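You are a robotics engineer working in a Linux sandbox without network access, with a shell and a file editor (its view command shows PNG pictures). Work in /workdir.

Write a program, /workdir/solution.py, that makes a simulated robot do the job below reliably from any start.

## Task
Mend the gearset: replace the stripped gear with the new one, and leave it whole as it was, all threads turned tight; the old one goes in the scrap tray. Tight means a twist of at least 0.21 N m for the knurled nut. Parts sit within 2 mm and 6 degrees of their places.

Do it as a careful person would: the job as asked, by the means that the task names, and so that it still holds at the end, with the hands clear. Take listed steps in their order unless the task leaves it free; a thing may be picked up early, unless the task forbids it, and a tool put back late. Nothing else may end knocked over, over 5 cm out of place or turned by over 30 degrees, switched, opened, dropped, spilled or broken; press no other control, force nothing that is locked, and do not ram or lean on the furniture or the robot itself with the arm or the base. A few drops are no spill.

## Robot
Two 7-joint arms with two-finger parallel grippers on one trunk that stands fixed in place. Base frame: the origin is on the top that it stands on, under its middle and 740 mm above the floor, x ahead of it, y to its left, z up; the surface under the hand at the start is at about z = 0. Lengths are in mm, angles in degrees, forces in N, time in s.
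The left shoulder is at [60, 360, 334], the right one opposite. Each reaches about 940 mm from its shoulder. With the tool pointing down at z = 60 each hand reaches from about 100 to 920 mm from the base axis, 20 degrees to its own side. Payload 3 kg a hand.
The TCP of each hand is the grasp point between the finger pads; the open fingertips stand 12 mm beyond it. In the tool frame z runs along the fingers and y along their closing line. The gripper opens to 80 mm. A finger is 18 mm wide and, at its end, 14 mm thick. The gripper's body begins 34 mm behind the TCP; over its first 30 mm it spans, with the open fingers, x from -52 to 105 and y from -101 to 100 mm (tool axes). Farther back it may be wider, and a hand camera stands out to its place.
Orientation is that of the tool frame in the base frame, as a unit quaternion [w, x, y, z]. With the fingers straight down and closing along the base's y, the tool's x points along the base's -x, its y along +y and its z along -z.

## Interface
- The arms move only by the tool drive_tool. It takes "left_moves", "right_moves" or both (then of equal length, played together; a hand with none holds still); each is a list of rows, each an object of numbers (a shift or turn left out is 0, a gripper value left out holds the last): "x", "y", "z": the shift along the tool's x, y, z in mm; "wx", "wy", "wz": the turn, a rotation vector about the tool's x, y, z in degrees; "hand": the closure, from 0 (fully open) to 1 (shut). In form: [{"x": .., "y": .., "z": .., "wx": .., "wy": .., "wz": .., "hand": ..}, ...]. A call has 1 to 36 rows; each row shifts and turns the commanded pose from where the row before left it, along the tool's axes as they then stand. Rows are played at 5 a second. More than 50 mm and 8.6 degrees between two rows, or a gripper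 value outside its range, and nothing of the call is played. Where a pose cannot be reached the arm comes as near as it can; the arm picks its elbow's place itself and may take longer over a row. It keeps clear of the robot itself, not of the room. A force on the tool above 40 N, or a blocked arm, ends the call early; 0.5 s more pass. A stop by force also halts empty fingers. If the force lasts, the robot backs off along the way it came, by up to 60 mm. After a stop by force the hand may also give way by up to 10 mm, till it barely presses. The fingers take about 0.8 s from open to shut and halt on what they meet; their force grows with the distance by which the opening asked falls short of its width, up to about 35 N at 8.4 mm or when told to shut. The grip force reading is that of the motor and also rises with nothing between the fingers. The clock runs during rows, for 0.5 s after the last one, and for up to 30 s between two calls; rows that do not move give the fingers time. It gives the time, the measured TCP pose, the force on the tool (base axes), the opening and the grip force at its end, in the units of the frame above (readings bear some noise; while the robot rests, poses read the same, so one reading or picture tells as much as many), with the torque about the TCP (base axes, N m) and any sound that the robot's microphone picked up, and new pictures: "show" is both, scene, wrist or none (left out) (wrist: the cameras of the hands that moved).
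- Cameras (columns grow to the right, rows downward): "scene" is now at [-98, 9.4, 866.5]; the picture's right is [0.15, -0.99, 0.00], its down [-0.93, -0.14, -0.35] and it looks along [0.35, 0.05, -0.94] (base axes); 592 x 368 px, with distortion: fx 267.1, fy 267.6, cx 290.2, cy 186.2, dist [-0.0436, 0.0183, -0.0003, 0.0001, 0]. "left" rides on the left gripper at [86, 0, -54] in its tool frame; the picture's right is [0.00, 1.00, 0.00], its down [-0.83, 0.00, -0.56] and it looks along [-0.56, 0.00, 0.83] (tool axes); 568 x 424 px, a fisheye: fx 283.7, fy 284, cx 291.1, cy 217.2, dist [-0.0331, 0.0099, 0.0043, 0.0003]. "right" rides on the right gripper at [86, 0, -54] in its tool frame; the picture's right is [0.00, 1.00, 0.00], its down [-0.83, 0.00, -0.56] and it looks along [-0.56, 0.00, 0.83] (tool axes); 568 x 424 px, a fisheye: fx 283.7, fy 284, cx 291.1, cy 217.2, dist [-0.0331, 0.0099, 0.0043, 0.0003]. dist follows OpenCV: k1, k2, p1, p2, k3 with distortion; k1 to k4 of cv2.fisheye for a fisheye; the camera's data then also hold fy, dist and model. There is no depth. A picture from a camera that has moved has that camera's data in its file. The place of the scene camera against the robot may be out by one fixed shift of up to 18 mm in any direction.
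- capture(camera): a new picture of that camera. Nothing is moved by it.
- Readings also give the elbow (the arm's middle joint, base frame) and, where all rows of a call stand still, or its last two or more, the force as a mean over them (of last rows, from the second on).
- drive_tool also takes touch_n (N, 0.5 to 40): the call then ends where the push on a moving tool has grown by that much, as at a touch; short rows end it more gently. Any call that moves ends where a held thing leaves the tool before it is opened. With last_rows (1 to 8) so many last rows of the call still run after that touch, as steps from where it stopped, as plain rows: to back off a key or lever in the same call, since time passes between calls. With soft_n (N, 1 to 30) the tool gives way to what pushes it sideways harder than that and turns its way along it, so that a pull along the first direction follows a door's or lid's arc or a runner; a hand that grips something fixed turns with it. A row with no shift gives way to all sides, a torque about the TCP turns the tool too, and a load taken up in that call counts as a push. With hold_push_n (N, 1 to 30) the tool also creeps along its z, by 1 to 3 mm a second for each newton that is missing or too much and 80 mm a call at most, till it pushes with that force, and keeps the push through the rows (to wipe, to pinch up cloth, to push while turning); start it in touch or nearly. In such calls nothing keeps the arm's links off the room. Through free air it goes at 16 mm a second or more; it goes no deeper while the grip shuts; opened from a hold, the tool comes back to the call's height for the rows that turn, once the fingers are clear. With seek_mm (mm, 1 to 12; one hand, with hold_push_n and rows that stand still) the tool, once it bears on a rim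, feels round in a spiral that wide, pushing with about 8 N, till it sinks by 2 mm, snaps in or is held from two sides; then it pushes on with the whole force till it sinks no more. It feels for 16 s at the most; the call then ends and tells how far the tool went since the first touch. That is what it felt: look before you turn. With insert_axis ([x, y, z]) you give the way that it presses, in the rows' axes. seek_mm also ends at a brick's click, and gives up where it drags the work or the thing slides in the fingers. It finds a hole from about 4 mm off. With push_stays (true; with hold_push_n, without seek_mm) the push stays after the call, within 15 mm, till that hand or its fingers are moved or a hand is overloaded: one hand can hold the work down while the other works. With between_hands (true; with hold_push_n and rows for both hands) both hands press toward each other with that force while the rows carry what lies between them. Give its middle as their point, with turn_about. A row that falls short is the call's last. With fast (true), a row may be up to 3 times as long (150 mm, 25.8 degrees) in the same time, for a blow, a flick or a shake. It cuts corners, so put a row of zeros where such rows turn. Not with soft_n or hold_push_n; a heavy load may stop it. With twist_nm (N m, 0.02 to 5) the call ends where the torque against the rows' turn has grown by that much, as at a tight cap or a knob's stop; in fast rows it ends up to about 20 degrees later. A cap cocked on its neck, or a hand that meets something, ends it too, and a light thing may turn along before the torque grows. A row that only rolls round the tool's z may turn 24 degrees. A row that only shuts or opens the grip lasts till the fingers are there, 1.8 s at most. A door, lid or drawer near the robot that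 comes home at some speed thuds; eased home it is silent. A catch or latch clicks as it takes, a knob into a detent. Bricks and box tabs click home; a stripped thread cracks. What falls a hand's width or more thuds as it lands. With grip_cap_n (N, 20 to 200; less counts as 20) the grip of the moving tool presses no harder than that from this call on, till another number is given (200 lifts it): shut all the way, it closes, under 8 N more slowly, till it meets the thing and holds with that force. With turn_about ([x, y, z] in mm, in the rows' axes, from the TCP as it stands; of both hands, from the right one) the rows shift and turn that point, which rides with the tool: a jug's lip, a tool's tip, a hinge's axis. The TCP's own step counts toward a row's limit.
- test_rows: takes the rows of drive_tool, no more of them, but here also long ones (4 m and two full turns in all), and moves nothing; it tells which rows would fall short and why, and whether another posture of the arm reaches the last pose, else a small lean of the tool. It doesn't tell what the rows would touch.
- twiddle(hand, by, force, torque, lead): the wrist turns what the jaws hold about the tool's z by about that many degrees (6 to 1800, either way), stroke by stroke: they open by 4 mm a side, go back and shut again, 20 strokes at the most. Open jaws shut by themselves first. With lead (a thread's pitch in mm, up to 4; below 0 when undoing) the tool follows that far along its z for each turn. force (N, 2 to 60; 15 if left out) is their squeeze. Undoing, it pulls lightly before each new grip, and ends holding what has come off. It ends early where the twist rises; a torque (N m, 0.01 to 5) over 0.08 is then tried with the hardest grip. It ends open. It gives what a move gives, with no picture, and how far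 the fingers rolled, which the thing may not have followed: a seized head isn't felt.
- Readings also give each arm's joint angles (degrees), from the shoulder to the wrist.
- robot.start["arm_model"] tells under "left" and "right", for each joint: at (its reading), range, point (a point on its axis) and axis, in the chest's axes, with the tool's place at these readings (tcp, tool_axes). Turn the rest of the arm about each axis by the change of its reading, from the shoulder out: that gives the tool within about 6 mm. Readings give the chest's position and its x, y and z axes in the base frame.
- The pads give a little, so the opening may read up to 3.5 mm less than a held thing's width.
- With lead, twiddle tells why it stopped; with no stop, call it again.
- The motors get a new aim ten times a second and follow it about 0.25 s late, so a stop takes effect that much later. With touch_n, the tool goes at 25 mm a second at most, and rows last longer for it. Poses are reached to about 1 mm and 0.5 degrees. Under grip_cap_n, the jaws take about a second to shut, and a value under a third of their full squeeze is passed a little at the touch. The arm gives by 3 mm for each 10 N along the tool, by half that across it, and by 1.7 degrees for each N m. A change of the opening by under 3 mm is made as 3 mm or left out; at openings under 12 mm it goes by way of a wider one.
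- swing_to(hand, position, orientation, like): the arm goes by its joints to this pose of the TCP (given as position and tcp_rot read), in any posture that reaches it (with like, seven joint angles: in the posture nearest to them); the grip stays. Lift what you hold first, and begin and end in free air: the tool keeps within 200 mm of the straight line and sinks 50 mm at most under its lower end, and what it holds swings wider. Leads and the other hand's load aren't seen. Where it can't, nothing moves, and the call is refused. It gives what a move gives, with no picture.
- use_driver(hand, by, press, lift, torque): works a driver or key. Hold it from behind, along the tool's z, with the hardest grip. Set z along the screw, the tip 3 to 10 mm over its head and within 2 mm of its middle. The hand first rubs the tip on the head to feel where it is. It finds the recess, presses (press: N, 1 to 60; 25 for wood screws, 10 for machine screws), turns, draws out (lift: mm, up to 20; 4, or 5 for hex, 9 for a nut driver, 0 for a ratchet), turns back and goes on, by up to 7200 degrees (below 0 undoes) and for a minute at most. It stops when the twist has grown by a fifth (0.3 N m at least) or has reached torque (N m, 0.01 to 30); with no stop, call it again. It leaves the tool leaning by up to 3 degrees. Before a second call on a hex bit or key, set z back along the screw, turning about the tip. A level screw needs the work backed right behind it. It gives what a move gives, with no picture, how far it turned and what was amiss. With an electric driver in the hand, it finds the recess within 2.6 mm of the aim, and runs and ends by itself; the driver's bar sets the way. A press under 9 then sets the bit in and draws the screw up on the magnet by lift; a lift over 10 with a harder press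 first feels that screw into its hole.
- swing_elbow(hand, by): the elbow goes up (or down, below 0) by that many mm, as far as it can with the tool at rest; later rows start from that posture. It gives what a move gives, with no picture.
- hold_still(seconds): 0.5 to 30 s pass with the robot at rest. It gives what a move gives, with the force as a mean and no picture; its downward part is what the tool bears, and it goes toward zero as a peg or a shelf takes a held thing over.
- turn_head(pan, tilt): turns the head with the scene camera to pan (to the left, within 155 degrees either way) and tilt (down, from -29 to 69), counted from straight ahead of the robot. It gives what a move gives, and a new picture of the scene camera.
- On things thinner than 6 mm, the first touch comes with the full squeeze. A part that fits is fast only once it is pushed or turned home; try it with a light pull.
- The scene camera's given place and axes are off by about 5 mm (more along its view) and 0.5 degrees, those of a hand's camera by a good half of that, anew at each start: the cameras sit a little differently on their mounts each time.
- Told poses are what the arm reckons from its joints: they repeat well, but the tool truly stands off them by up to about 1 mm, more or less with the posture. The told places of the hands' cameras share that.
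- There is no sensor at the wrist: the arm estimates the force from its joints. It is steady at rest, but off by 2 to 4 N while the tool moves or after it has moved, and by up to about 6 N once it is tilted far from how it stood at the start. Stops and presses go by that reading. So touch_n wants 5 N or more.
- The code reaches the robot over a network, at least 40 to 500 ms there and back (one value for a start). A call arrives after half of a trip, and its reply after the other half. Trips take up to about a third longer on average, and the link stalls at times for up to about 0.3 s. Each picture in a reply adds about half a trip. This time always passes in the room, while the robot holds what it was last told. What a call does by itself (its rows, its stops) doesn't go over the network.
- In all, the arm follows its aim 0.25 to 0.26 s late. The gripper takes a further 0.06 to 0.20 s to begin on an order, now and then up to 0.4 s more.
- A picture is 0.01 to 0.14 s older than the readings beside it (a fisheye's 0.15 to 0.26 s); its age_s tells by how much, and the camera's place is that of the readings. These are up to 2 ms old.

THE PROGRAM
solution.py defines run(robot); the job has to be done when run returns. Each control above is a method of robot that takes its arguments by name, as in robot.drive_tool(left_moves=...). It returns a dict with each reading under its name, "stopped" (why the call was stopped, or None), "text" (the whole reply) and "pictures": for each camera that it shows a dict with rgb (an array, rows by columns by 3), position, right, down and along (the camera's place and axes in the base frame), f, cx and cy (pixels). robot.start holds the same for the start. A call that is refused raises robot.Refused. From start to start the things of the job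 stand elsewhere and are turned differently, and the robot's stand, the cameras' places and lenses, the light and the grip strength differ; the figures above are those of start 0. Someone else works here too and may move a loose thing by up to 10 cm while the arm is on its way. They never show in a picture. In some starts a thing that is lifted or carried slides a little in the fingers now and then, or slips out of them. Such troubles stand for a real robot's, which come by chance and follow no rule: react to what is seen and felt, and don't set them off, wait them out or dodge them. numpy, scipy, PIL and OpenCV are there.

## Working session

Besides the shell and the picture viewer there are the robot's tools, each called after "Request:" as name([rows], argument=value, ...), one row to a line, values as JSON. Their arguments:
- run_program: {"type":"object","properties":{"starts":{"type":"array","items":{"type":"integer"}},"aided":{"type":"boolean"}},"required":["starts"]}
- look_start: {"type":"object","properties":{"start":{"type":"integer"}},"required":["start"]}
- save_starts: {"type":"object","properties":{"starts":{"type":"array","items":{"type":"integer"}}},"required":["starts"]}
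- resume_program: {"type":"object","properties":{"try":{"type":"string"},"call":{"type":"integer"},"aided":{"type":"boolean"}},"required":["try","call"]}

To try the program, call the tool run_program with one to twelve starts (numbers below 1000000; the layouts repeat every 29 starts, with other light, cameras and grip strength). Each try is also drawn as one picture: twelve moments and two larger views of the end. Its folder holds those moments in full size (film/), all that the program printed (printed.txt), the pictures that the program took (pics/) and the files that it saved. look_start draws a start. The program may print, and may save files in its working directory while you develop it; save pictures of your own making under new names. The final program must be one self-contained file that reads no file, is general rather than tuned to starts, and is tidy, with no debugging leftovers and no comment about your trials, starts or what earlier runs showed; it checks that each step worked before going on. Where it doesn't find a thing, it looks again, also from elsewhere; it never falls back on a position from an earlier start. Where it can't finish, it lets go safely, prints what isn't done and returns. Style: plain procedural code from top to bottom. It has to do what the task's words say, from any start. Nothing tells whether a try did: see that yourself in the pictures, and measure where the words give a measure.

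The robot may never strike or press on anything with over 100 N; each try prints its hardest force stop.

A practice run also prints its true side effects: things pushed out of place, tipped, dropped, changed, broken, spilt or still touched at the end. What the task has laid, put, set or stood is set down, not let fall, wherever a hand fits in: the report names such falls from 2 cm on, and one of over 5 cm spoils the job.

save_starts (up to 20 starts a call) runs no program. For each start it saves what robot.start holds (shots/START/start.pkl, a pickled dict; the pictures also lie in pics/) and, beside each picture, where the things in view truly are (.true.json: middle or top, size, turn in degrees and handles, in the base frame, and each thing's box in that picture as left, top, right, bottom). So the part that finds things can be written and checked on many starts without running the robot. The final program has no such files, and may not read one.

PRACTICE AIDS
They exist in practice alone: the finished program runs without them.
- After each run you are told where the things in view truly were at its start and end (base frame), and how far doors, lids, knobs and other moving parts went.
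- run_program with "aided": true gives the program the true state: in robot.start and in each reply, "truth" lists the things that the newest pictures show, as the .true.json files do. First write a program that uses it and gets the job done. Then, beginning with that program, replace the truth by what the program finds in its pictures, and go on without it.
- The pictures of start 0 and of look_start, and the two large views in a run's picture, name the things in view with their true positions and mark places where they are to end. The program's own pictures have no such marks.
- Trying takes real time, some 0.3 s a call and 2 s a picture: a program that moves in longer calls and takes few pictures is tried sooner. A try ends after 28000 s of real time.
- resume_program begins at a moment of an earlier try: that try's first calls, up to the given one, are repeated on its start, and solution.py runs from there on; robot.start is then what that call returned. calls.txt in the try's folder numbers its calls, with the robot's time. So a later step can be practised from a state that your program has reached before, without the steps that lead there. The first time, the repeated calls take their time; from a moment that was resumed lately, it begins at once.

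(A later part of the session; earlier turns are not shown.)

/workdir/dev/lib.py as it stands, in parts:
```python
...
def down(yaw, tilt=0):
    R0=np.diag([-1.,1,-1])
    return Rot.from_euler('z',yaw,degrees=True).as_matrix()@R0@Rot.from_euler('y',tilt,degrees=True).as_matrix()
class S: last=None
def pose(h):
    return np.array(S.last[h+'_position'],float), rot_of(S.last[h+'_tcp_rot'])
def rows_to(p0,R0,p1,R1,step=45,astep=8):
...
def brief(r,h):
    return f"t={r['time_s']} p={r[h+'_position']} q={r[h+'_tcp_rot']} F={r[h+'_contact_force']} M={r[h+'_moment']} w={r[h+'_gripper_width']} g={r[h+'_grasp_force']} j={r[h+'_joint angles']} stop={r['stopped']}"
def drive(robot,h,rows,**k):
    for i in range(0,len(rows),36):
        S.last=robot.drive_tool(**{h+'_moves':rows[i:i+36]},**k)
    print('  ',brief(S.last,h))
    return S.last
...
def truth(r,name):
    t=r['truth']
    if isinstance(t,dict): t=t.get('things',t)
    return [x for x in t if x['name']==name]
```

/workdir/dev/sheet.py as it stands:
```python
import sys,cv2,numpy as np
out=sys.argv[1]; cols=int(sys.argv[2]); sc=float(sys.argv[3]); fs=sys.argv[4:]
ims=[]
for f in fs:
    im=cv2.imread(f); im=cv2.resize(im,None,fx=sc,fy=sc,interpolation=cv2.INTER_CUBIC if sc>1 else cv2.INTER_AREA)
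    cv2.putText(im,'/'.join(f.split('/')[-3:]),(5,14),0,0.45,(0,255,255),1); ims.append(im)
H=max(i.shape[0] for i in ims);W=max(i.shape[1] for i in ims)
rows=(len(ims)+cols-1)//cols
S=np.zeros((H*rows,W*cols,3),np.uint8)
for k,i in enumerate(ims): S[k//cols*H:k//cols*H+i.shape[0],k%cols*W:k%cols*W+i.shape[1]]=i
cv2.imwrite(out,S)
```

View /workdir/dev/a.png

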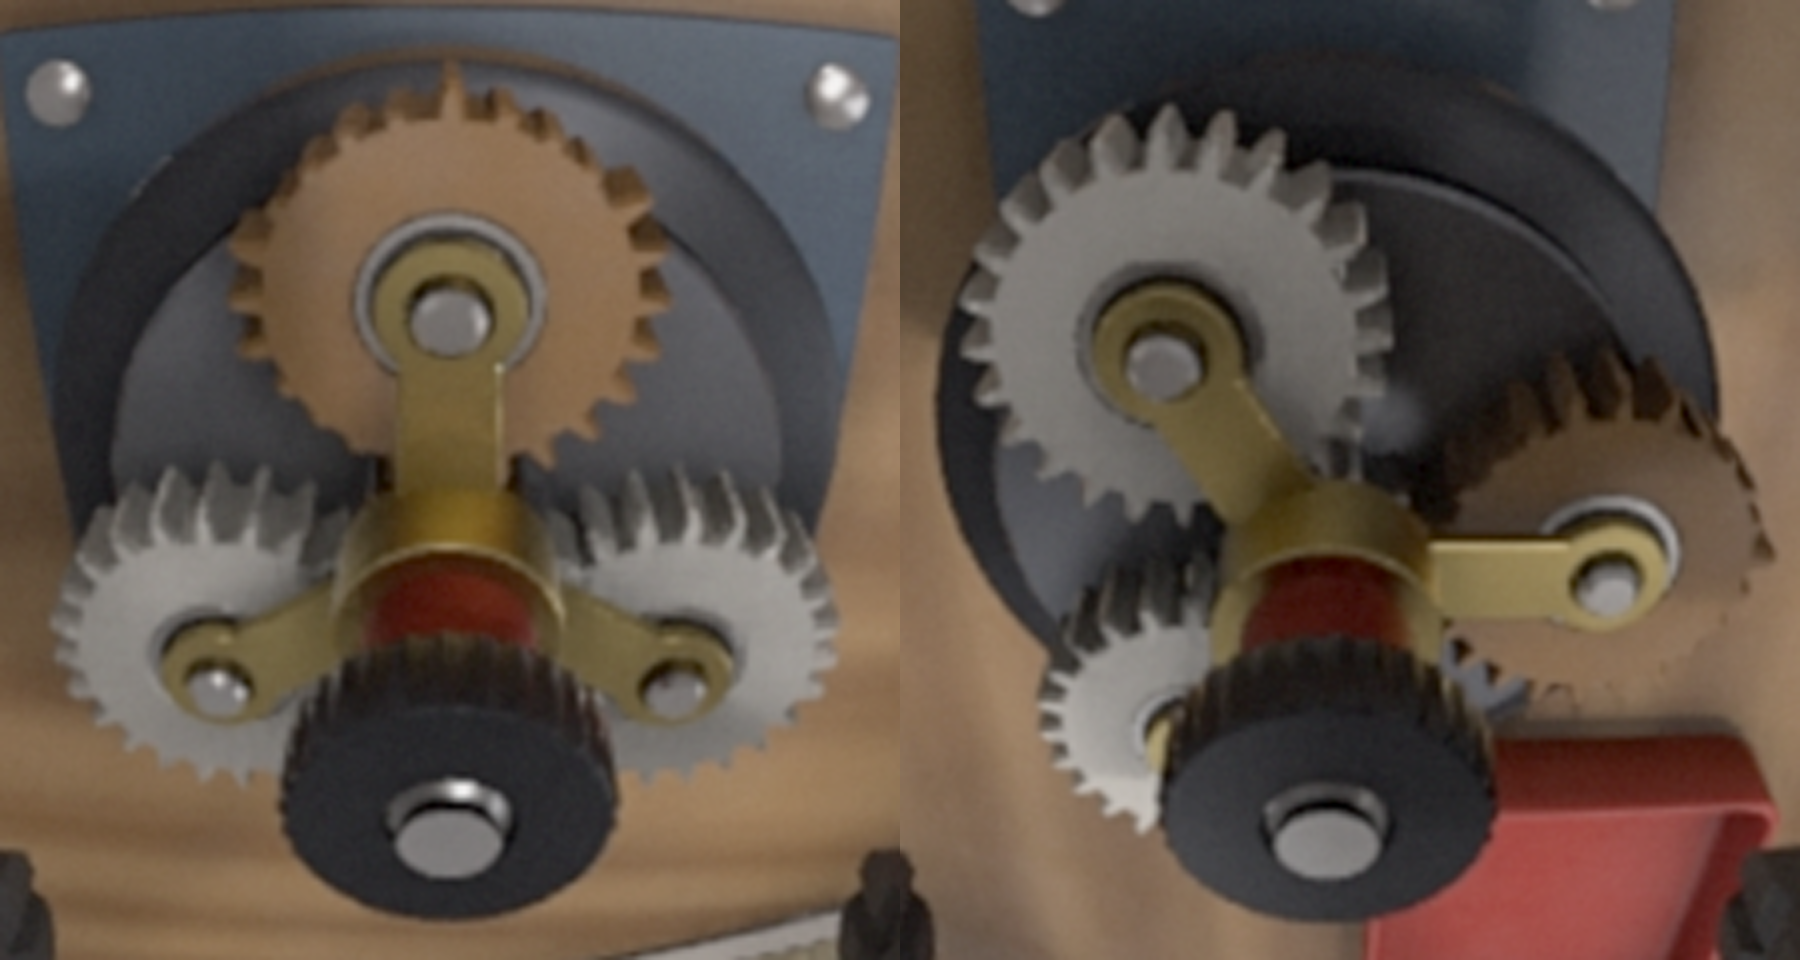

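View /workdir/dev/b.png

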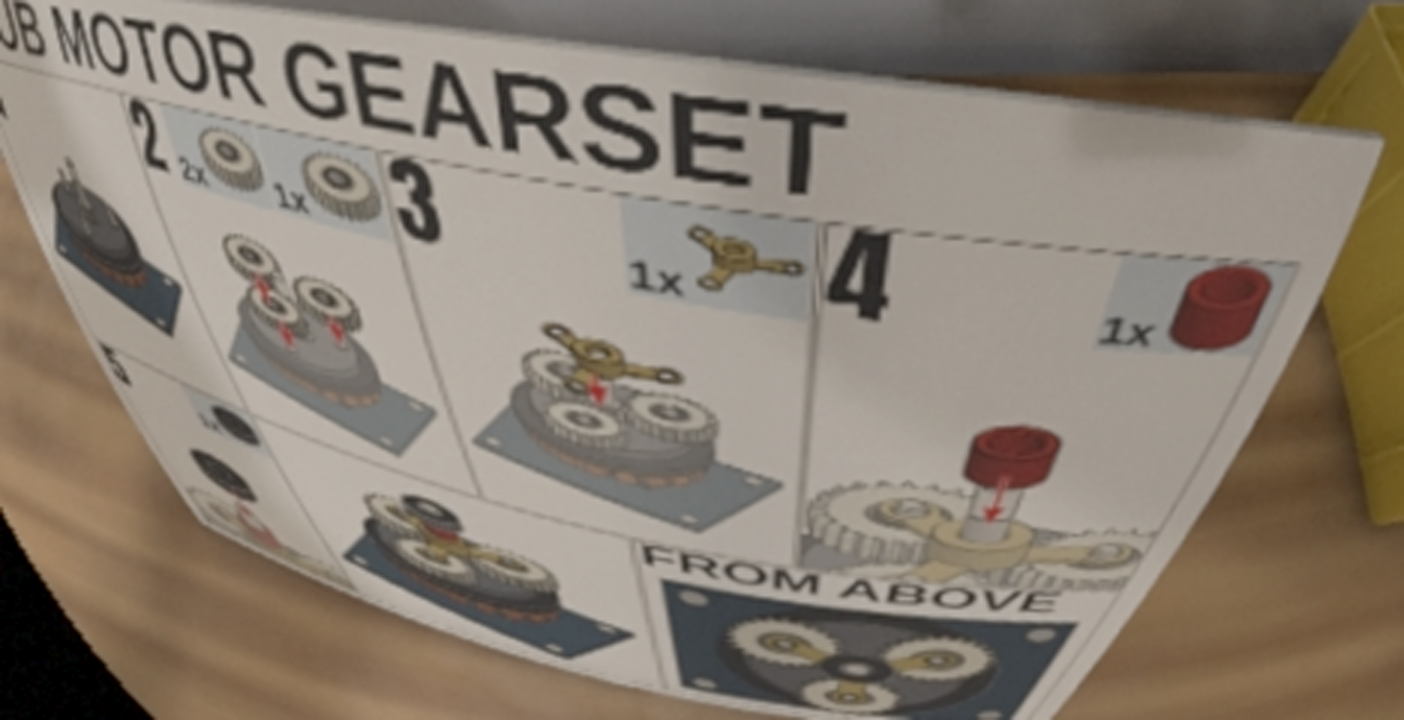

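```bash
cd /workdir; cat >> dev/lib.py <<'E'

# ---- commanded-pose tracking
CMD={}
def sync(h): CMD[h]=pose(h)
def mv(robot,h,p=None,R=None,step=45,astep=8,hand=None,still=0,**k):
    if h not in CMD: sync(h)
    p0,R0=CMD[h]
    p=p0 if p is None else np.array(p,float); R=R0 if R is None else R
    rows=rows_to(p0,R0,p,R,step,astep)
    if hand is not None: rows[0]['hand']=hand
    rows+= [dict(x=0.)]*still
    r=drive(robot,h,rows,**k)
    CMD[h]=(p,R)
    if r['stopped'] or np.linalg.norm(pose(h)[0]-p)>4: sync(h); print('   resync',r['text'].split('\n')[0:1])
    return r
def grip(robot,h,w,**k):
    return drive(robot,h,[dict(hand=float(np.clip(1-w/80,0,1)))],**k)
def extra(r):
    keep=[l for l in r['text'].split('\n') if not l.startswith(('left_','right_','chest','head pan','time_s'))]
    print('   TEXT',keep)
SHOTS=[]
def snap(robot,h,tag=''):
    r=robot.capture(camera=h); SHOTS.append(dict(tag=tag,h=h,pic=r['pictures'][h],pose=(S.last[h+'_position'],S.last[h+'_tcp_rot']),truth=r.get('truth')))
    if 'truth' in r:
        print('   TRUTH',tag,[(t['name'],t['centre'],t['yaw'],t['tilt']) for t in r['truth'] if t['name'] in('knurled nut','spacer sleeve','retainer plate','stripped gear','new gear','planet gear')])
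    return r
E
cat > dev/e2.py <<'E'
def run(robot):
    S.last=robot.start
    c=np.array(truth(robot.start,'knurled nut')[0]['centre'])
    h='right'
    mv(robot,h,[c[0],c[1],330],down(0))
    mv(robot,h,still=2)
    mv(robot,h,[c[0],c[1],160],down(0),hand=0.4)
    mv(robot,h,still=2)
    mv(robot,'left',[400,230,300],down(-120))
    mv(robot,'left',[330,130,150],down(-120,-35))
    snap(robot,'left','side')
    mv(robot,h,[c[0],c[1],123],step=15)
    mv(robot,h,still=2)
    snap(robot,'left','side'); snap(robot,h,'at nut')
    for i in range(8):
        r=robot.twiddle(hand=h,by=-360,lead=-1.5,force=30); S.last=r
        print(brief(r,h)); extra(r)
        if i==0: print(r.keys())
        snap(robot,'left',f'tw{i}'); snap(robot,h,f'tw{i}')
        if r[h+'_grasp_force']>5: break
    pickle.dump(SHOTS,open('shots.pkl','wb'))
E
cat dev/lib.py dev/e2.py > solution.py
```

```text
(no output)
```

Request:
run_program(starts=[3], aided=true)

```text
start 3: the program ran to its end; ended at 213 s after 29 calls; force stops 0; side effects: gs nut is still touched; picture: runs/004_start3/film.png
truly, at the start (base frame, mm): new gear middle [312.0, -197.0, 7.0], turned 161.0 degrees; planet gear middle [263.0, -71.0, 72.0], turned -90.0 degrees; planet gear middle [263.0, -9.0, 72.0], turned -90.0 degrees; retainer plate middle [236.0, -40.0, 87.0], turned -90.0 degrees; spacer sleeve middle [245.0, -40.0, 103.0], turned -90.0 degrees; knurled nut middle [245.0, -40.0, 117.0], turned -90.0 degrees; stripped gear middle [209.0, -40.0, 72.0], turned -90.0 degrees; scrap top [186.0, 132.0, 4.0], turned -91.0 degrees; gear leaflet middle [565.0, -33.0, 133.0], turned -73.0 degrees; lid middle [690.0, 320.0, 153.0], turned -90.0 degrees; yellow parts bin middle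 [620.0, -510.0, 63.0], turned -87.0 degrees; lubricant can middle [690.0, 320.0, 81.0], turned -90.0 degrees; enamel mug middle [235.0, -410.0, 40.0], turned -177.0 degrees
truly, at the end (base frame, mm): new gear middle [312.0, -197.0, 7.0], turned 161.0 degrees; planet gear middle [263.0, -71.0, 72.0], turned -90.0 degrees; planet gear middle [263.0, -9.0, 72.0], turned -90.0 degrees; retainer plate middle [236.0, -40.0, 87.0], turned -90.0 degrees; spacer sleeve middle [245.0, -40.0, 103.0], turned -90.0 degrees; knurled nut middle [245.0, -40.0, 134.0], turned -89.0 degrees; stripped gear middle [209.0, -40.0, 72.0], turned -90.0 degrees; scrap top [186.0, 132.0, 4.0], turned -91.0 degrees; scrap tray middle [186.0, 132.0, 14.0], turned -91.0 degrees; gear leaflet middle [565.0, -33.0, 133.0], turned -73.0 degrees; enamel mug middle [235.0, -410.0, 40.0], turned -177.0 degrees; lid middle [690.0, 320.0, 153.0], turned -90.0 degrees
er sleeve', [245.0, -40.0, 103.0], -90.0, 0), ('knurled nut', [245.0, -40.0, 124.0], -90.0, 0), ('stripped gear', [209.0, -40.0, 72.0], -90.0, 0)]
   TRUTH tw3 [('new gear', [312.0, -197.0, 7.0], 161.0, 0), ('planet gear', [263.0, -71.0, 72.0], -90.0, 0), ('planet gear', [263.0, -9.0, 72.0], -90.0, 0), ('retainer plate', [236.0, -40.0, 87.0], -90.0, 0), ('spacer sleeve', [245.0, -40.0, 103.0], -90.0, 0), ('knurled nut', [245.0, -40.0, 124.0], -90.0, 0), ('stripped gear', [209.0, -40.0, 72.0], -90.0, 0)]
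t=179.6 p=[245.4, -40.1, 131.1] q=[-0.01, 1.0, 0.009, 0.007] F=[-0.7, 0.7, -0.1] M=[-0.11, -0.05, -0.11] w=50.8 g=0.0 j=[44.2, -6.0, 16.8, 162.6, 4.3, 21.9, -124.1] stop=None
   TEXT ['fingers rolled: -360.0', 'strokes: 3']
   TRUTH tw4 [('new gear', [312.0, -197.0, 7.0], 161.0, 0), ('planet gear', [263.0, -71.0, 72.0], -90.0, 0), ('planet gear', [263.0, -9.0, 72.0], -90.0, 0), ('retainer plate', [236.0, -40.0, 87.0], -90.0, 0), ('spacer sleeve', [245.0, -40.0, 103.0], -90.0, 0), ('knurled nut', [245.0, -40.0, 126.0], -89.0, 0), ('stripped gear', [209.0, -40.0, 72.0], -90.0, 0)]
   TRUTH tw4 [('new gear', [312.0, -197.0, 7.0], 161.0, 0), ('planet gear', [263.0, -71.0, 72.0], -90.0, 0), ('planet gear', [263.0, -9.0, 72.0], -90.0, 0), ('retainer plate', [236.0, -40.0, 87.0], -90.0, 0), ('spacer sleeve', [245.0, -40.0, 103.0], -90.0, 0), ('knurled nut', [245.0, -40.0, 126.0], -89.0, 0), ('stripped gear', [209.0, -40.0, 72.0], -90.0, 0)]
t=212.1 p=[245.7, -40.5, 138.6] q=[-0.018, 1.0, 0.012, 0.009] F=[0.8, 0.6, 1.0] M=[0.01, 0.12, -0.24] w=32.8 g=29.0 j=[46.1, -7.7, 14.9, 163.2, 5.5, 22.1, -125.6] stop=it has come off its thread and is still held
   TEXT ['fingers rolled: -360.0', 'strokes: 3', 'stopped: it has come off its thread and is still held']
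   TRUTH tw5 [('new gear', [312.0, -197.0, 7.0], 161.0, 0), ('planet gear', [263.0, -71.0, 72.0], -90.0, 0), ('planet gear', [263.0, -9.0, 72.0], -90.0, 0), ('retainer plate', [236.0, -40.0, 87.0], -90.0, 0), ('spacer sleeve', [245.0, -40.0, 103.0], -90.0, 0), ('knurled nut', [245.0, -40.0, 134.0], -89.0, 1), ('stripped gear', [209.0, -40.0, 72.0], -90.0, 0)]
   TRUTH tw5 [('new gear', [312.0, -197.0, 7.0], 161.0, 0), ('planet gear', [263.0, -71.0, 72.0], -90.0, 0), ('planet gear', [263.0, -9.0, 72.0], -90.0, 0), ('retainer plate', [236.0, -40.0, 87.0], -90.0, 0), ('spacer sleeve', [245.0, -40.0, 103.0], -90.0, 0), ('knurled nut', [245.0, -40.0, 134.0], -89.0, 1), ('stripped gear', [209.0, -40.0, 72.0], -90.0, 0)]
```

```bash
cd /workdir; grep -v TRUTH runs/004_start3/printed.txt | cut -c1-600; grep TRUTH runs/004_start3/printed.txt | grep -o "TRUTH [a-z0-9 ]*\|'knurled[^)]*" | paste - - | uniq; ls runs/004_start3/pics/*.png; python3 dev/sheet.py dev/a.png 3 1 $(ls runs/004_start3/pics/*.png | tail -n +4 | sed -n '1,5p;15p')
```

```text
   t=2.9 p=[244.4, -40.6, 329.6] q=[0.0, 0.001, 1.0, 0.0] F=[0.3, 0.6, 0.3] M=[0.08, -0.06, 0.02] w=80.0 g=0.0 j=[24.9, -37.5, 32.2, 149.3, 20.9, 65.3, 42.4] stop=None
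   t=4.3 p=[244.5, -40.6, 329.6] q=[-0.001, 0.0, 1.0, 0.0] F=[0.8, 0.7, 0.1] M=[0.05, -0.01, 0.04] w=80.0 g=0.0 j=[24.9, -37.5, 32.1, 149.3, 20.9, 65.3, 42.3] stop=None
   t=5.9 p=[244.3, -40.5, 159.9] q=[-0.001, 0.0, 1.0, -0.001] F=[0.5, 1.0, 1.0] M=[0.01, 0.03, 0.02] w=48.0 g=0.0 j=[20.0, -14.7, 44.1, 160.9, 20.0, 31.5, 45.9] stop=None
   t=7.3 p=[244.3, -40.5, 159.7] q=[-0.001, 0.001, 1.0, 0.0] F=[-0.5, 0.8, 1.1] M=[0.03, -0.04, 0.02] w=48.0 g=0.0 j=[20.0, -14.8, 44.1, 161.0, 20.1, 31.3, 45.9] stop=None
   t=11.2 p=[400.2, 229.4, 300.2] q=[-0.001, 0.867, 0.499, 0.002] F=[0.0, -1.2, 0.8] M=[0.16, -0.06, 0.14] w=80.0 g=0.1 j=[31.5, -31.2, -10.2, 153.8, -6.5, 57.1, -93.9] stop=None
   t=13.0 p=[330.4, 129.7, 149.8] q=[0.152, 0.826, 0.477, -0.258] F=[-0.8, -0.5, 3.0] M=[0.08, -0.18, 0.12] w=80.0 g=0.0 j=[60.1, -9.5, -30.7, 160.9, 51.8, 39.6, -134.8] stop=None
   t=14.9 p=[244.4, -40.2, 122.9] q=[-0.001, 0.001, 1.0, 0.0] F=[-1.3, 1.6, 1.4] M=[-0.18, -0.06, 0.05] w=48.0 g=0.0 j=[14.7, -5.6, 47.9, 161.7, 11.0, 22.5, 52.3] stop=None
   t=16.3 p=[244.5, -40.3, 123.0] q=[0.0, 0.001, 1.0, 0.0] F=[-1.3, 1.8, 1.3] M=[-0.19, -0.06, 0.05] w=48.0 g=0.1 j=[14.8, -5.6, 47.8, 161.7, 11.1, 22.4, 52.2] stop=None
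t=42.0 p=[245.8, -40.2, 124.6] q=[0.001, 1.0, 0.0, 0.0] F=[-0.3, 0.8, 0.8] M=[-0.09, -0.18, -0.12] w=50.8 g=0.0 j=[35.6, -4.6, 25.5, 161.7, 4.9, 22.6, -123.5] stop=None
   TEXT ['fingers rolled: -360.0', 'strokes: 3']
dict_keys(['stopped', 'text', 'time_s', 'left_position', 'left_tcp_rot', 'left_contact_force', 'left_mean force', 'left_moment', 'left_gripper_width', 'left_grasp_force', 'left_joint angles', 'left_elbow', 'right_position', 'right_tcp_rot', 'right_contact_force', 'right_mean force', 'right_moment', 'right_gripper_width', 'right_grasp_force', 'right_joint angles', 'right_elbow', 'chest position', 'chest axes', 'head pan, tilt', 'fingers rolled', 'strokes', 'truth', 'pictures'])
t=76.4 p=[244.8, -40.0, 126.0] q=[-0.003, 1.0, 0.003, 0.002] F=[0.7, 0.7, 0.2] M=[0.01, 0.08, -0.1] w=50.8 g=0.0 j=[39.1, -4.9, 22.1, 162.0, 4.7, 22.3, -123.6] stop=None
   TEXT ['fingers rolled: -360.0', 'strokes: 3']
t=110.8 p=[244.6, -40.1, 127.5] q=[-0.006, 1.0, 0.004, 0.003] F=[0.1, -1.3, 0.4] M=[0.15, 0.04, -0.14] w=50.8 g=0.1 j=[41.4, -5.3, 19.8, 162.3, 5.0, 22.0, -124.0] stop=None
   TEXT ['fingers rolled: -360.0', 'strokes: 3']
t=145.2 p=[245.0, -40.3, 128.9] q=[-0.006, 1.0, 0.003, 0.003] F=[1.2, -2.0, -0.9] M=[0.14, 0.16, -0.17] w=50.8 g=0.0 j=[42.8, -5.6, 18.2, 162.3, 4.5, 22.2, -123.5] stop=None
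   TEXT ['fingers rolled: -360.0', 'strokes: 3']
t=179.6 p=[245.4, -40.1, 131.1] q=[-0.01, 1.0, 0.009, 0.007] F=[-0.7, 0.7, -0.1] M=[-0.11, -0.05, -0.11] w=50.8 g=0.0 j=[44.2, -6.0, 16.8, 162.6, 4.3, 21.9, -124.1] stop=None
   TEXT ['fingers rolled: -360.0', 'strokes: 3']
t=212.1 p=[245.7, -40.5, 138.6] q=[-0.018, 1.0, 0.012, 0.009] F=[0.8, 0.6, 1.0] M=[0.01, 0.12, -0.24] w=32.8 g=29.0 j=[46.1, -7.7, 14.9, 163.2, 5.5, 22.1, -125.6] stop=it has come off its thread and is still held
   TEXT ['fingers rolled: -360.0', 'strokes: 3', 'stopped: it has come off its thread and is still held']
TRUTH side 	'knurled nut', [245.0, -40.0, 117.0], -90.0, 0
TRUTH at nut 	'knurled nut', [245.0, -40.0, 117.0], -90.0, 0
TRUTH tw0 	'knurled nut', [245.0, -40.0, 119.0], -90.0, 0
TRUTH tw1 	'knurled nut', [245.0, -40.0, 121.0], -90.0, 0
TRUTH tw2 	'knurled nut', [245.0, -40.0, 122.0], -90.0, 0
TRUTH tw3 	'knurled nut', [245.0, -40.0, 124.0], -90.0, 0
TRUTH tw4 	'knurled nut', [245.0, -40.0, 126.0], -89.0, 0
TRUTH tw5 	'knurled nut', [245.0, -40.0, 134.0], -89.0, 1
runs/004_start3/pics/000_left.png
runs/004_start3/pics/000_right.png
runs/004_start3/pics/000_scene.png
runs/004_start3/pics/009_left.png
runs/004_start3/pics/013_left.png
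runs/004_start3/pics/014_right.png
runs/004_start3/pics/017_left.png
runs/004_start3/pics/018_right.png
runs/004_start3/pics/021_left.png
runs/004_start3/pics/022_right.png
runs/004_start3/pics/025_left.png
runs/004_start3/pics/026_right.png
runs/004_start3/pics/029_left.png
runs/004_start3/pics/030_right.png
runs/004_start3/pics/033_left.png
runs/004_start3/pics/034_right.png
runs/004_start3/pics/037_left.png
runs/004_start3/pics/038_right.png
```

View /workdir/dev/a.png

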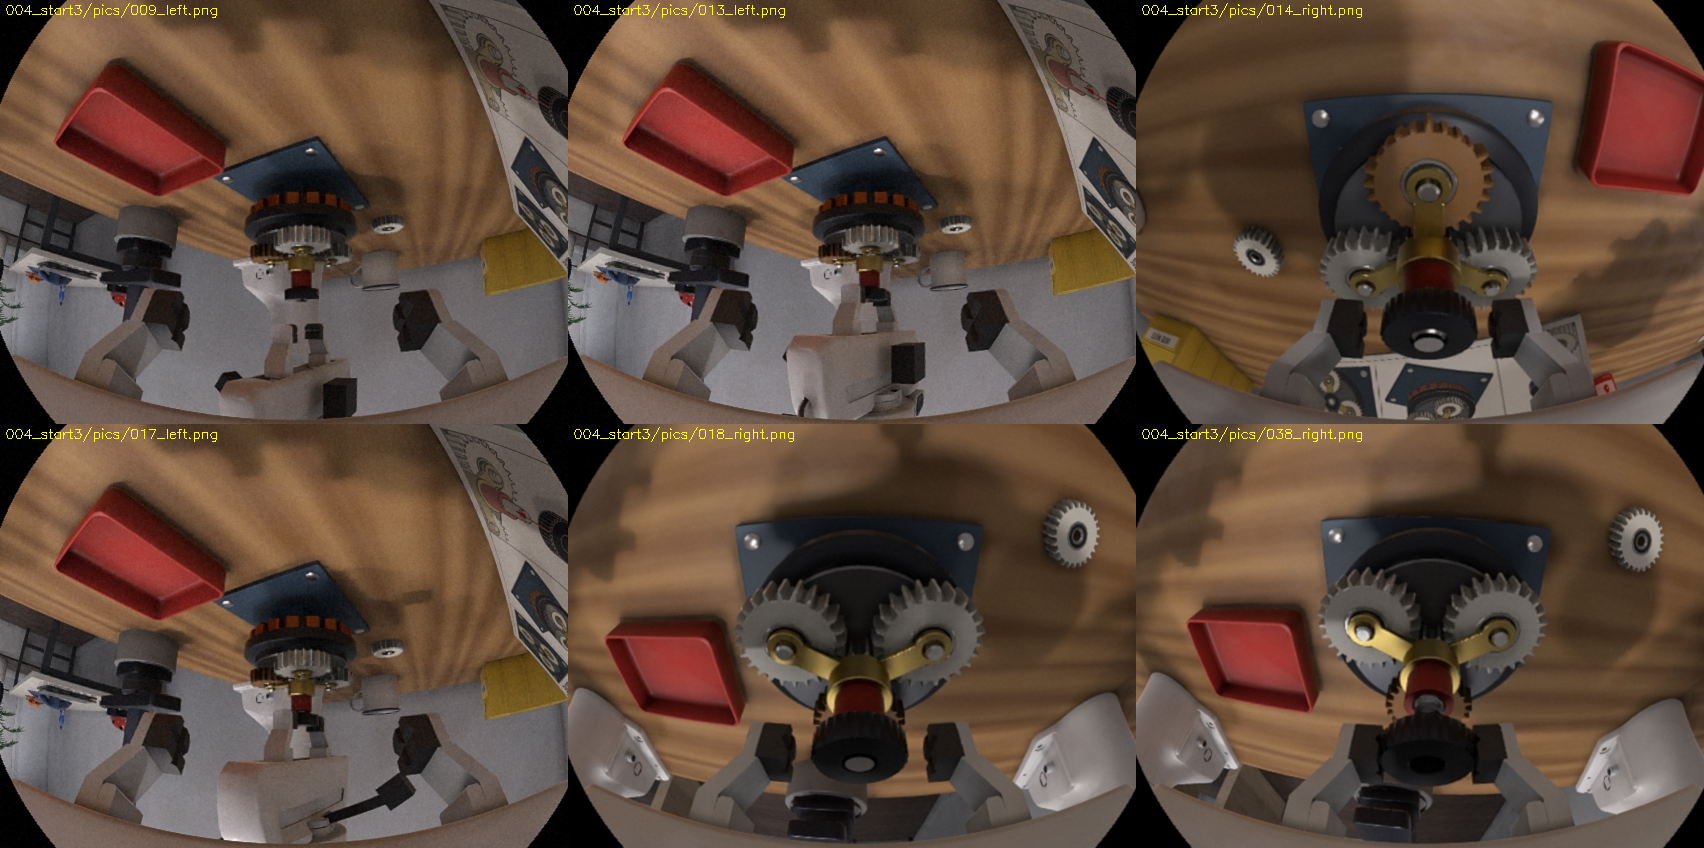

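```bash
cd /workdir; cat > dev/crop.py <<'E'
import sys,cv2,numpy as np
# crop.py out cols scale x0 y0 x1 y1 files...
out=sys.argv[1]; cols=int(sys.argv[2]); sc=float(sys.argv[3]); x0,y0,x1,y1=map(int,sys.argv[4:8]); fs=sys.argv[8:]
ims=[]
for f in fs:
    im=cv2.imread(f)[y0:y1,x0:x1]; im=(255*(im/255.)**0.7).astype(np.uint8)
    im=cv2.resize(im,None,fx=sc,fy=sc,interpolation=cv2.INTER_CUBIC)
    cv2.putText(im,f.split('/')[-3][:14]+'/'+f.split('/')[-1],(5,14),0,0.45,(0,255,255),1); ims.append(im)
H=max(i.shape[0] for i in ims);W=max(i.shape[1] for i in ims)
rows=(len(ims)+cols-1)//cols
S=np.zeros((H*rows,W*cols,3),np.uint8)
for k,i in enumerate(ims): S[k//cols*H:k//cols*H+i.shape[0],k%cols*W:k%cols*W+i.shape[1]]=i
cv2.imwrite(out,S)
E
P=runs/004_start3/pics; python3 dev/crop.py dev/a.png 2 3.5 190 180 430 424 $P/009_left.png $P/037_left.png
```

```text
(no output)
```

View /workdir/dev/a.png

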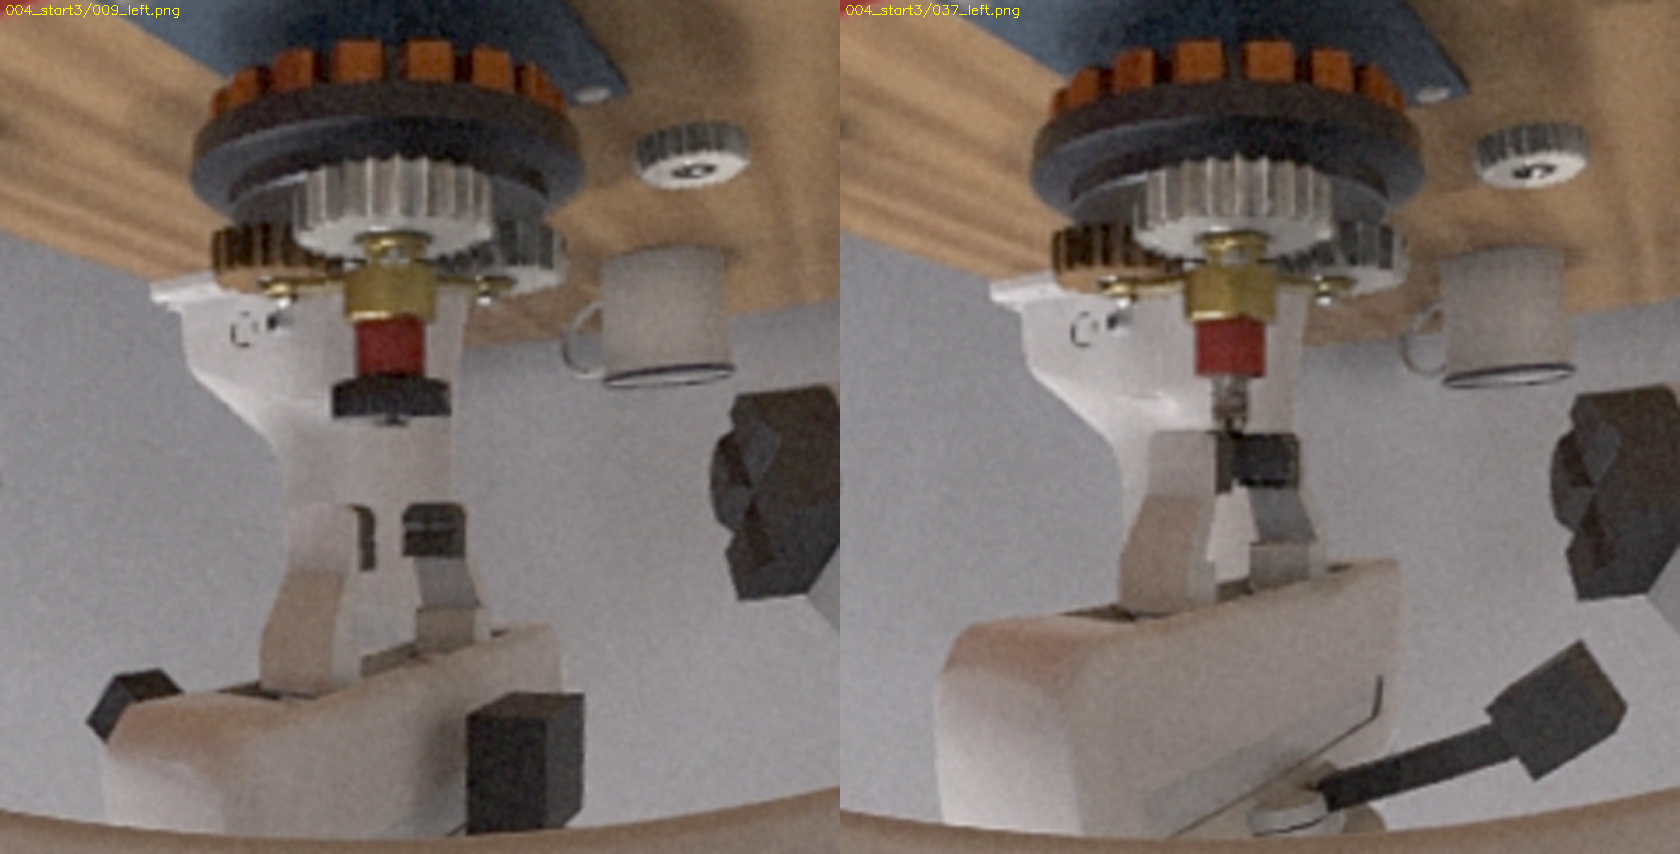

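```bash
cd /workdir; cat > dev/e3.py <<'E'
def run(robot):
    S.last=robot.start
    c=np.array([245.,-40,0])
    h='right'
    mv(robot,'left',[450,380,380],down(0))
    p,R=pose(h)
    mv(robot,h,p+[0,0,40],step=15)
    mv(robot,h,[245,-40,180],down(90))
    mv(robot,h,[245,-40,180],down(0)); snap(robot,h,'nut held')
    def put(xy,z,w,tag):
        mv(robot,h,[xy[0],xy[1],180],down(0))
        mv(robot,h,[xy[0],xy[1],z+8]); snap(robot,h,tag+' held low')
        mv(robot,h,[xy[0],xy[1],z-5],step=2,touch_n=5); extra(S.last)
        grip(robot,h,w); snap(robot,h,tag+' released')
        mv(robot,h,[xy[0],xy[1],60]); snap(robot,h,tag+' 60')
        mv(robot,h,[xy[0],xy[1],180])
    put((350,110),11,50,'nut')
    mv(robot,h,[245,-40,150],hand=0.5); snap(robot,h,'sleeve on')
    mv(robot,h,[245,-40,108.5],step=15); snap(robot,h,'sleeve at')
    grip(robot,h,0); snap(robot,h,'sleeve gripped')
    mv(robot,h,[245,-40,150],step=8); snap(robot,h,'sleeve held')
    mv(robot,h,[245,-40,180])
    put((350,190),13.5,40,'sleeve')
    mv(robot,h,[245,-40,150],hand=0.45); snap(robot,h,'ret on')
    mv(robot,h,[245,-40,97],step=15); snap(robot,h,'ret at')
    grip(robot,h,0); snap(robot,h,'ret gripped')
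    mv(robot,h,[245,-40,155],step=8); snap(robot,h,'ret held')
    mv(robot,h,[245,-40,180])
    put((290,250),17,45,'ret')
    mv(robot,h,[245,-40,150],hand=0.15); snap(robot,h,'gears')
    mv(robot,h,[209,-40,140]); snap(robot,h,'gear on')
    mv(robot,h,[209,-40,95],step=15)
    mv(robot,h,[209,-40,76],step=2,touch_n=5); extra(S.last); snap(robot,h,'gear at')
    pickle.dump(SHOTS,open('shots.pkl','wb'))
E
cat dev/lib.py dev/e3.py > solution.py
```

```text
(no output)
```

Request:
resume_program(try="004_start3", call=29, aided=true)

```text
start 3: the program ran to its end; ended at 290 s after 57 calls; force stops 0; side effects: none; picture: runs/005_start3/film.png
truly, at the start (base frame, mm): new gear middle [312.0, -197.0, 7.0], turned 161.0 degrees; planet gear middle [263.0, -71.0, 72.0], turned -90.0 degrees; planet gear middle [263.0, -9.0, 72.0], turned -90.0 degrees; retainer plate middle [236.0, -40.0, 87.0], turned -90.0 degrees; spacer sleeve middle [245.0, -40.0, 103.0], turned -90.0 degrees; knurled nut middle [245.0, -40.0, 117.0], turned -90.0 degrees; stripped gear middle [209.0, -40.0, 72.0], turned -90.0 degrees; scrap top [186.0, 132.0, 4.0], turned -91.0 degrees; gear leaflet middle [565.0, -33.0, 133.0], turned -73.0 degrees; lid middle [690.0, 320.0, 153.0], turned -90.0 degrees; yellow parts bin middle [620.0, -510.0, 63.0], turned -87.0 degrees; lubricant can middle [690.0, 320.0, 81.0], turned -90.0 degrees; enamel mug middle [235.0, -410.0, 40.0], turned -177.0 degrees
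truly, at the end (base frame, mm): new gear middle [312.0, -197.0, 7.0], turned 161.0 degrees; planet gear middle [263.0, -71.0, 72.0], turned -90.0 degrees; planet gear middle [263.0, -9.0, 72.0], turned -89.0 degrees; retainer plate middle [255.0, 156.0, 16.0], turned 89.0 degrees; spacer sleeve middle [350.0, 190.0, 8.0], turned -90.0 degrees; knurled nut middle [350.0, 111.0, 7.0], turned 90.0 degrees; stripped gear middle [209.0, -40.0, 72.0], turned -90.0 degrees; scrap top [185.0, 132.0, 4.0], turned -91.0 degrees; scrap tray middle [185.0, 132.0, 14.0], turned -91.0 degrees; lid middle [690.0, 320.0, 153.0], turned -90.0 degrees; gear leaflet middle [565.0, -33.0, 133.0], turned -73.0 degrees; enamel mug middle [235.0, -410.0, 40.0], turned -177.0 degrees; lubricant can middle [690.0, 320.0, 81.0], turned -90.0 degrees
.0, 190.0, 8.0], -90.0, 0), ('knurled nut', [350.0, 111.0, 7.0], 90.0, 0), ('stripped gear', [209.0, -40.0, 72.0], -90.0, 0)]
   t=280.5 p=[289.6, 249.2, 179.8] q=[0.001, 0.0, 1.0, 0.0] F=[1.9, 0.4, 0.7] M=[-0.1, 0.23, -0.14] w=45.2 g=0.1 j=[27.3, 38.7, 48.9, 101.8, -34.9, 55.7, 90.4] stop=None
   t=283.0 p=[244.9, -40.4, 150.0] q=[0.001, -0.001, 1.0, 0.003] F=[0.6, 0.3, -0.8] M=[-0.01, 0.17, -0.02] w=68.2 g=0.2 j=[4.3, -17.4, 62.0, 160.6, 30.9, 31.0, 38.1] stop=None
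   TRUTH gears [('new gear', [312.0, -197.0, 7.0], 161.0, 0), ('planet gear', [263.0, -71.0, 72.0], -90.0, 0), ('planet gear', [263.0, -9.0, 72.0], -89.0, 0), ('retainer plate', [255.0, 156.0, 16.0], 89.0, 158), ('spacer sleeve', [350.0, 190.0, 8.0], -90.0, 0), ('knurled nut', [350.0, 111.0, 7.0], 90.0, 0), ('stripped gear', [209.0, -40.0, 72.0], -90.0, 0)]
   t=284.5 p=[209.2, -40.2, 140.1] q=[0.003, 0.0, 1.0, 0.001] F=[0.6, -2.0, 0.6] M=[0.33, 0.11, -0.03] w=68.2 g=0.0 j=[9.3, -18.6, 63.8, 163.1, 34.7, 29.8, 41.0] stop=None
   TRUTH gear on [('new gear', [312.0, -197.0, 7.0], 161.0, 0), ('planet gear', [263.0, -71.0, 72.0], -90.0, 0), ('planet gear', [263.0, -9.0, 72.0], -89.0, 0), ('retainer plate', [255.0, 156.0, 16.0], 89.0, 158), ('spacer sleeve', [350.0, 190.0, 8.0], -90.0, 0), ('knurled nut', [350.0, 111.0, 7.0], 90.0, 0), ('stripped gear', [209.0, -40.0, 72.0], -90.0, 0)]
   t=286.6 p=[209.1, -39.9, 95.2] q=[0.001, 0.0, 1.0, 0.001] F=[0.0, -0.2, 0.8] M=[0.02, -0.1, -0.11] w=68.2 g=0.0 j=[-25.0, -3.3, 93.2, 164.2, 11.8, 15.8, 56.8] stop=None
   t=289.3 p=[209.2, -39.5, 80.7] q=[0.003, 0.0, 1.0, 0.002] F=[-0.2, -0.5, 2.8] M=[0.0, -0.1, -0.02] w=68.2 g=0.0 j=[-48.3, -8.4, 120.9, 162.8, 29.2, 14.4, 44.6] stop=stopped in row 9 (right hand): the force on the tool changed by as much as was asked; the commanded pose now lies on the row's line, as far along as the tool got
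   resync ['time_s: 289.3']
   TEXT ["right joints allow a turn about the tool's z of: [100.0, -270.0]", "stopped in row 9 (right hand): the force on the tool changed by as much as was asked; the commanded pose now lies on the row's line, as far along as the tool got"]
   TRUTH gear at [('new gear', [312.0, -197.0, 7.0], 161.0, 0), ('planet gear', [263.0, -71.0, 72.0], -90.0, 0), ('planet gear', [263.0, -9.0, 72.0], -89.0, 0), ('retainer plate', [255.0, 156.0, 16.0], 89.0, 158), ('spacer sleeve', [350.0, 190.0, 8.0], -90.0, 0), ('knurled nut', [350.0, 111.0, 7.0], 90.0, 0), ('stripped gear', [209.0, -40.0, 72.0], -90.0, 0)]
```

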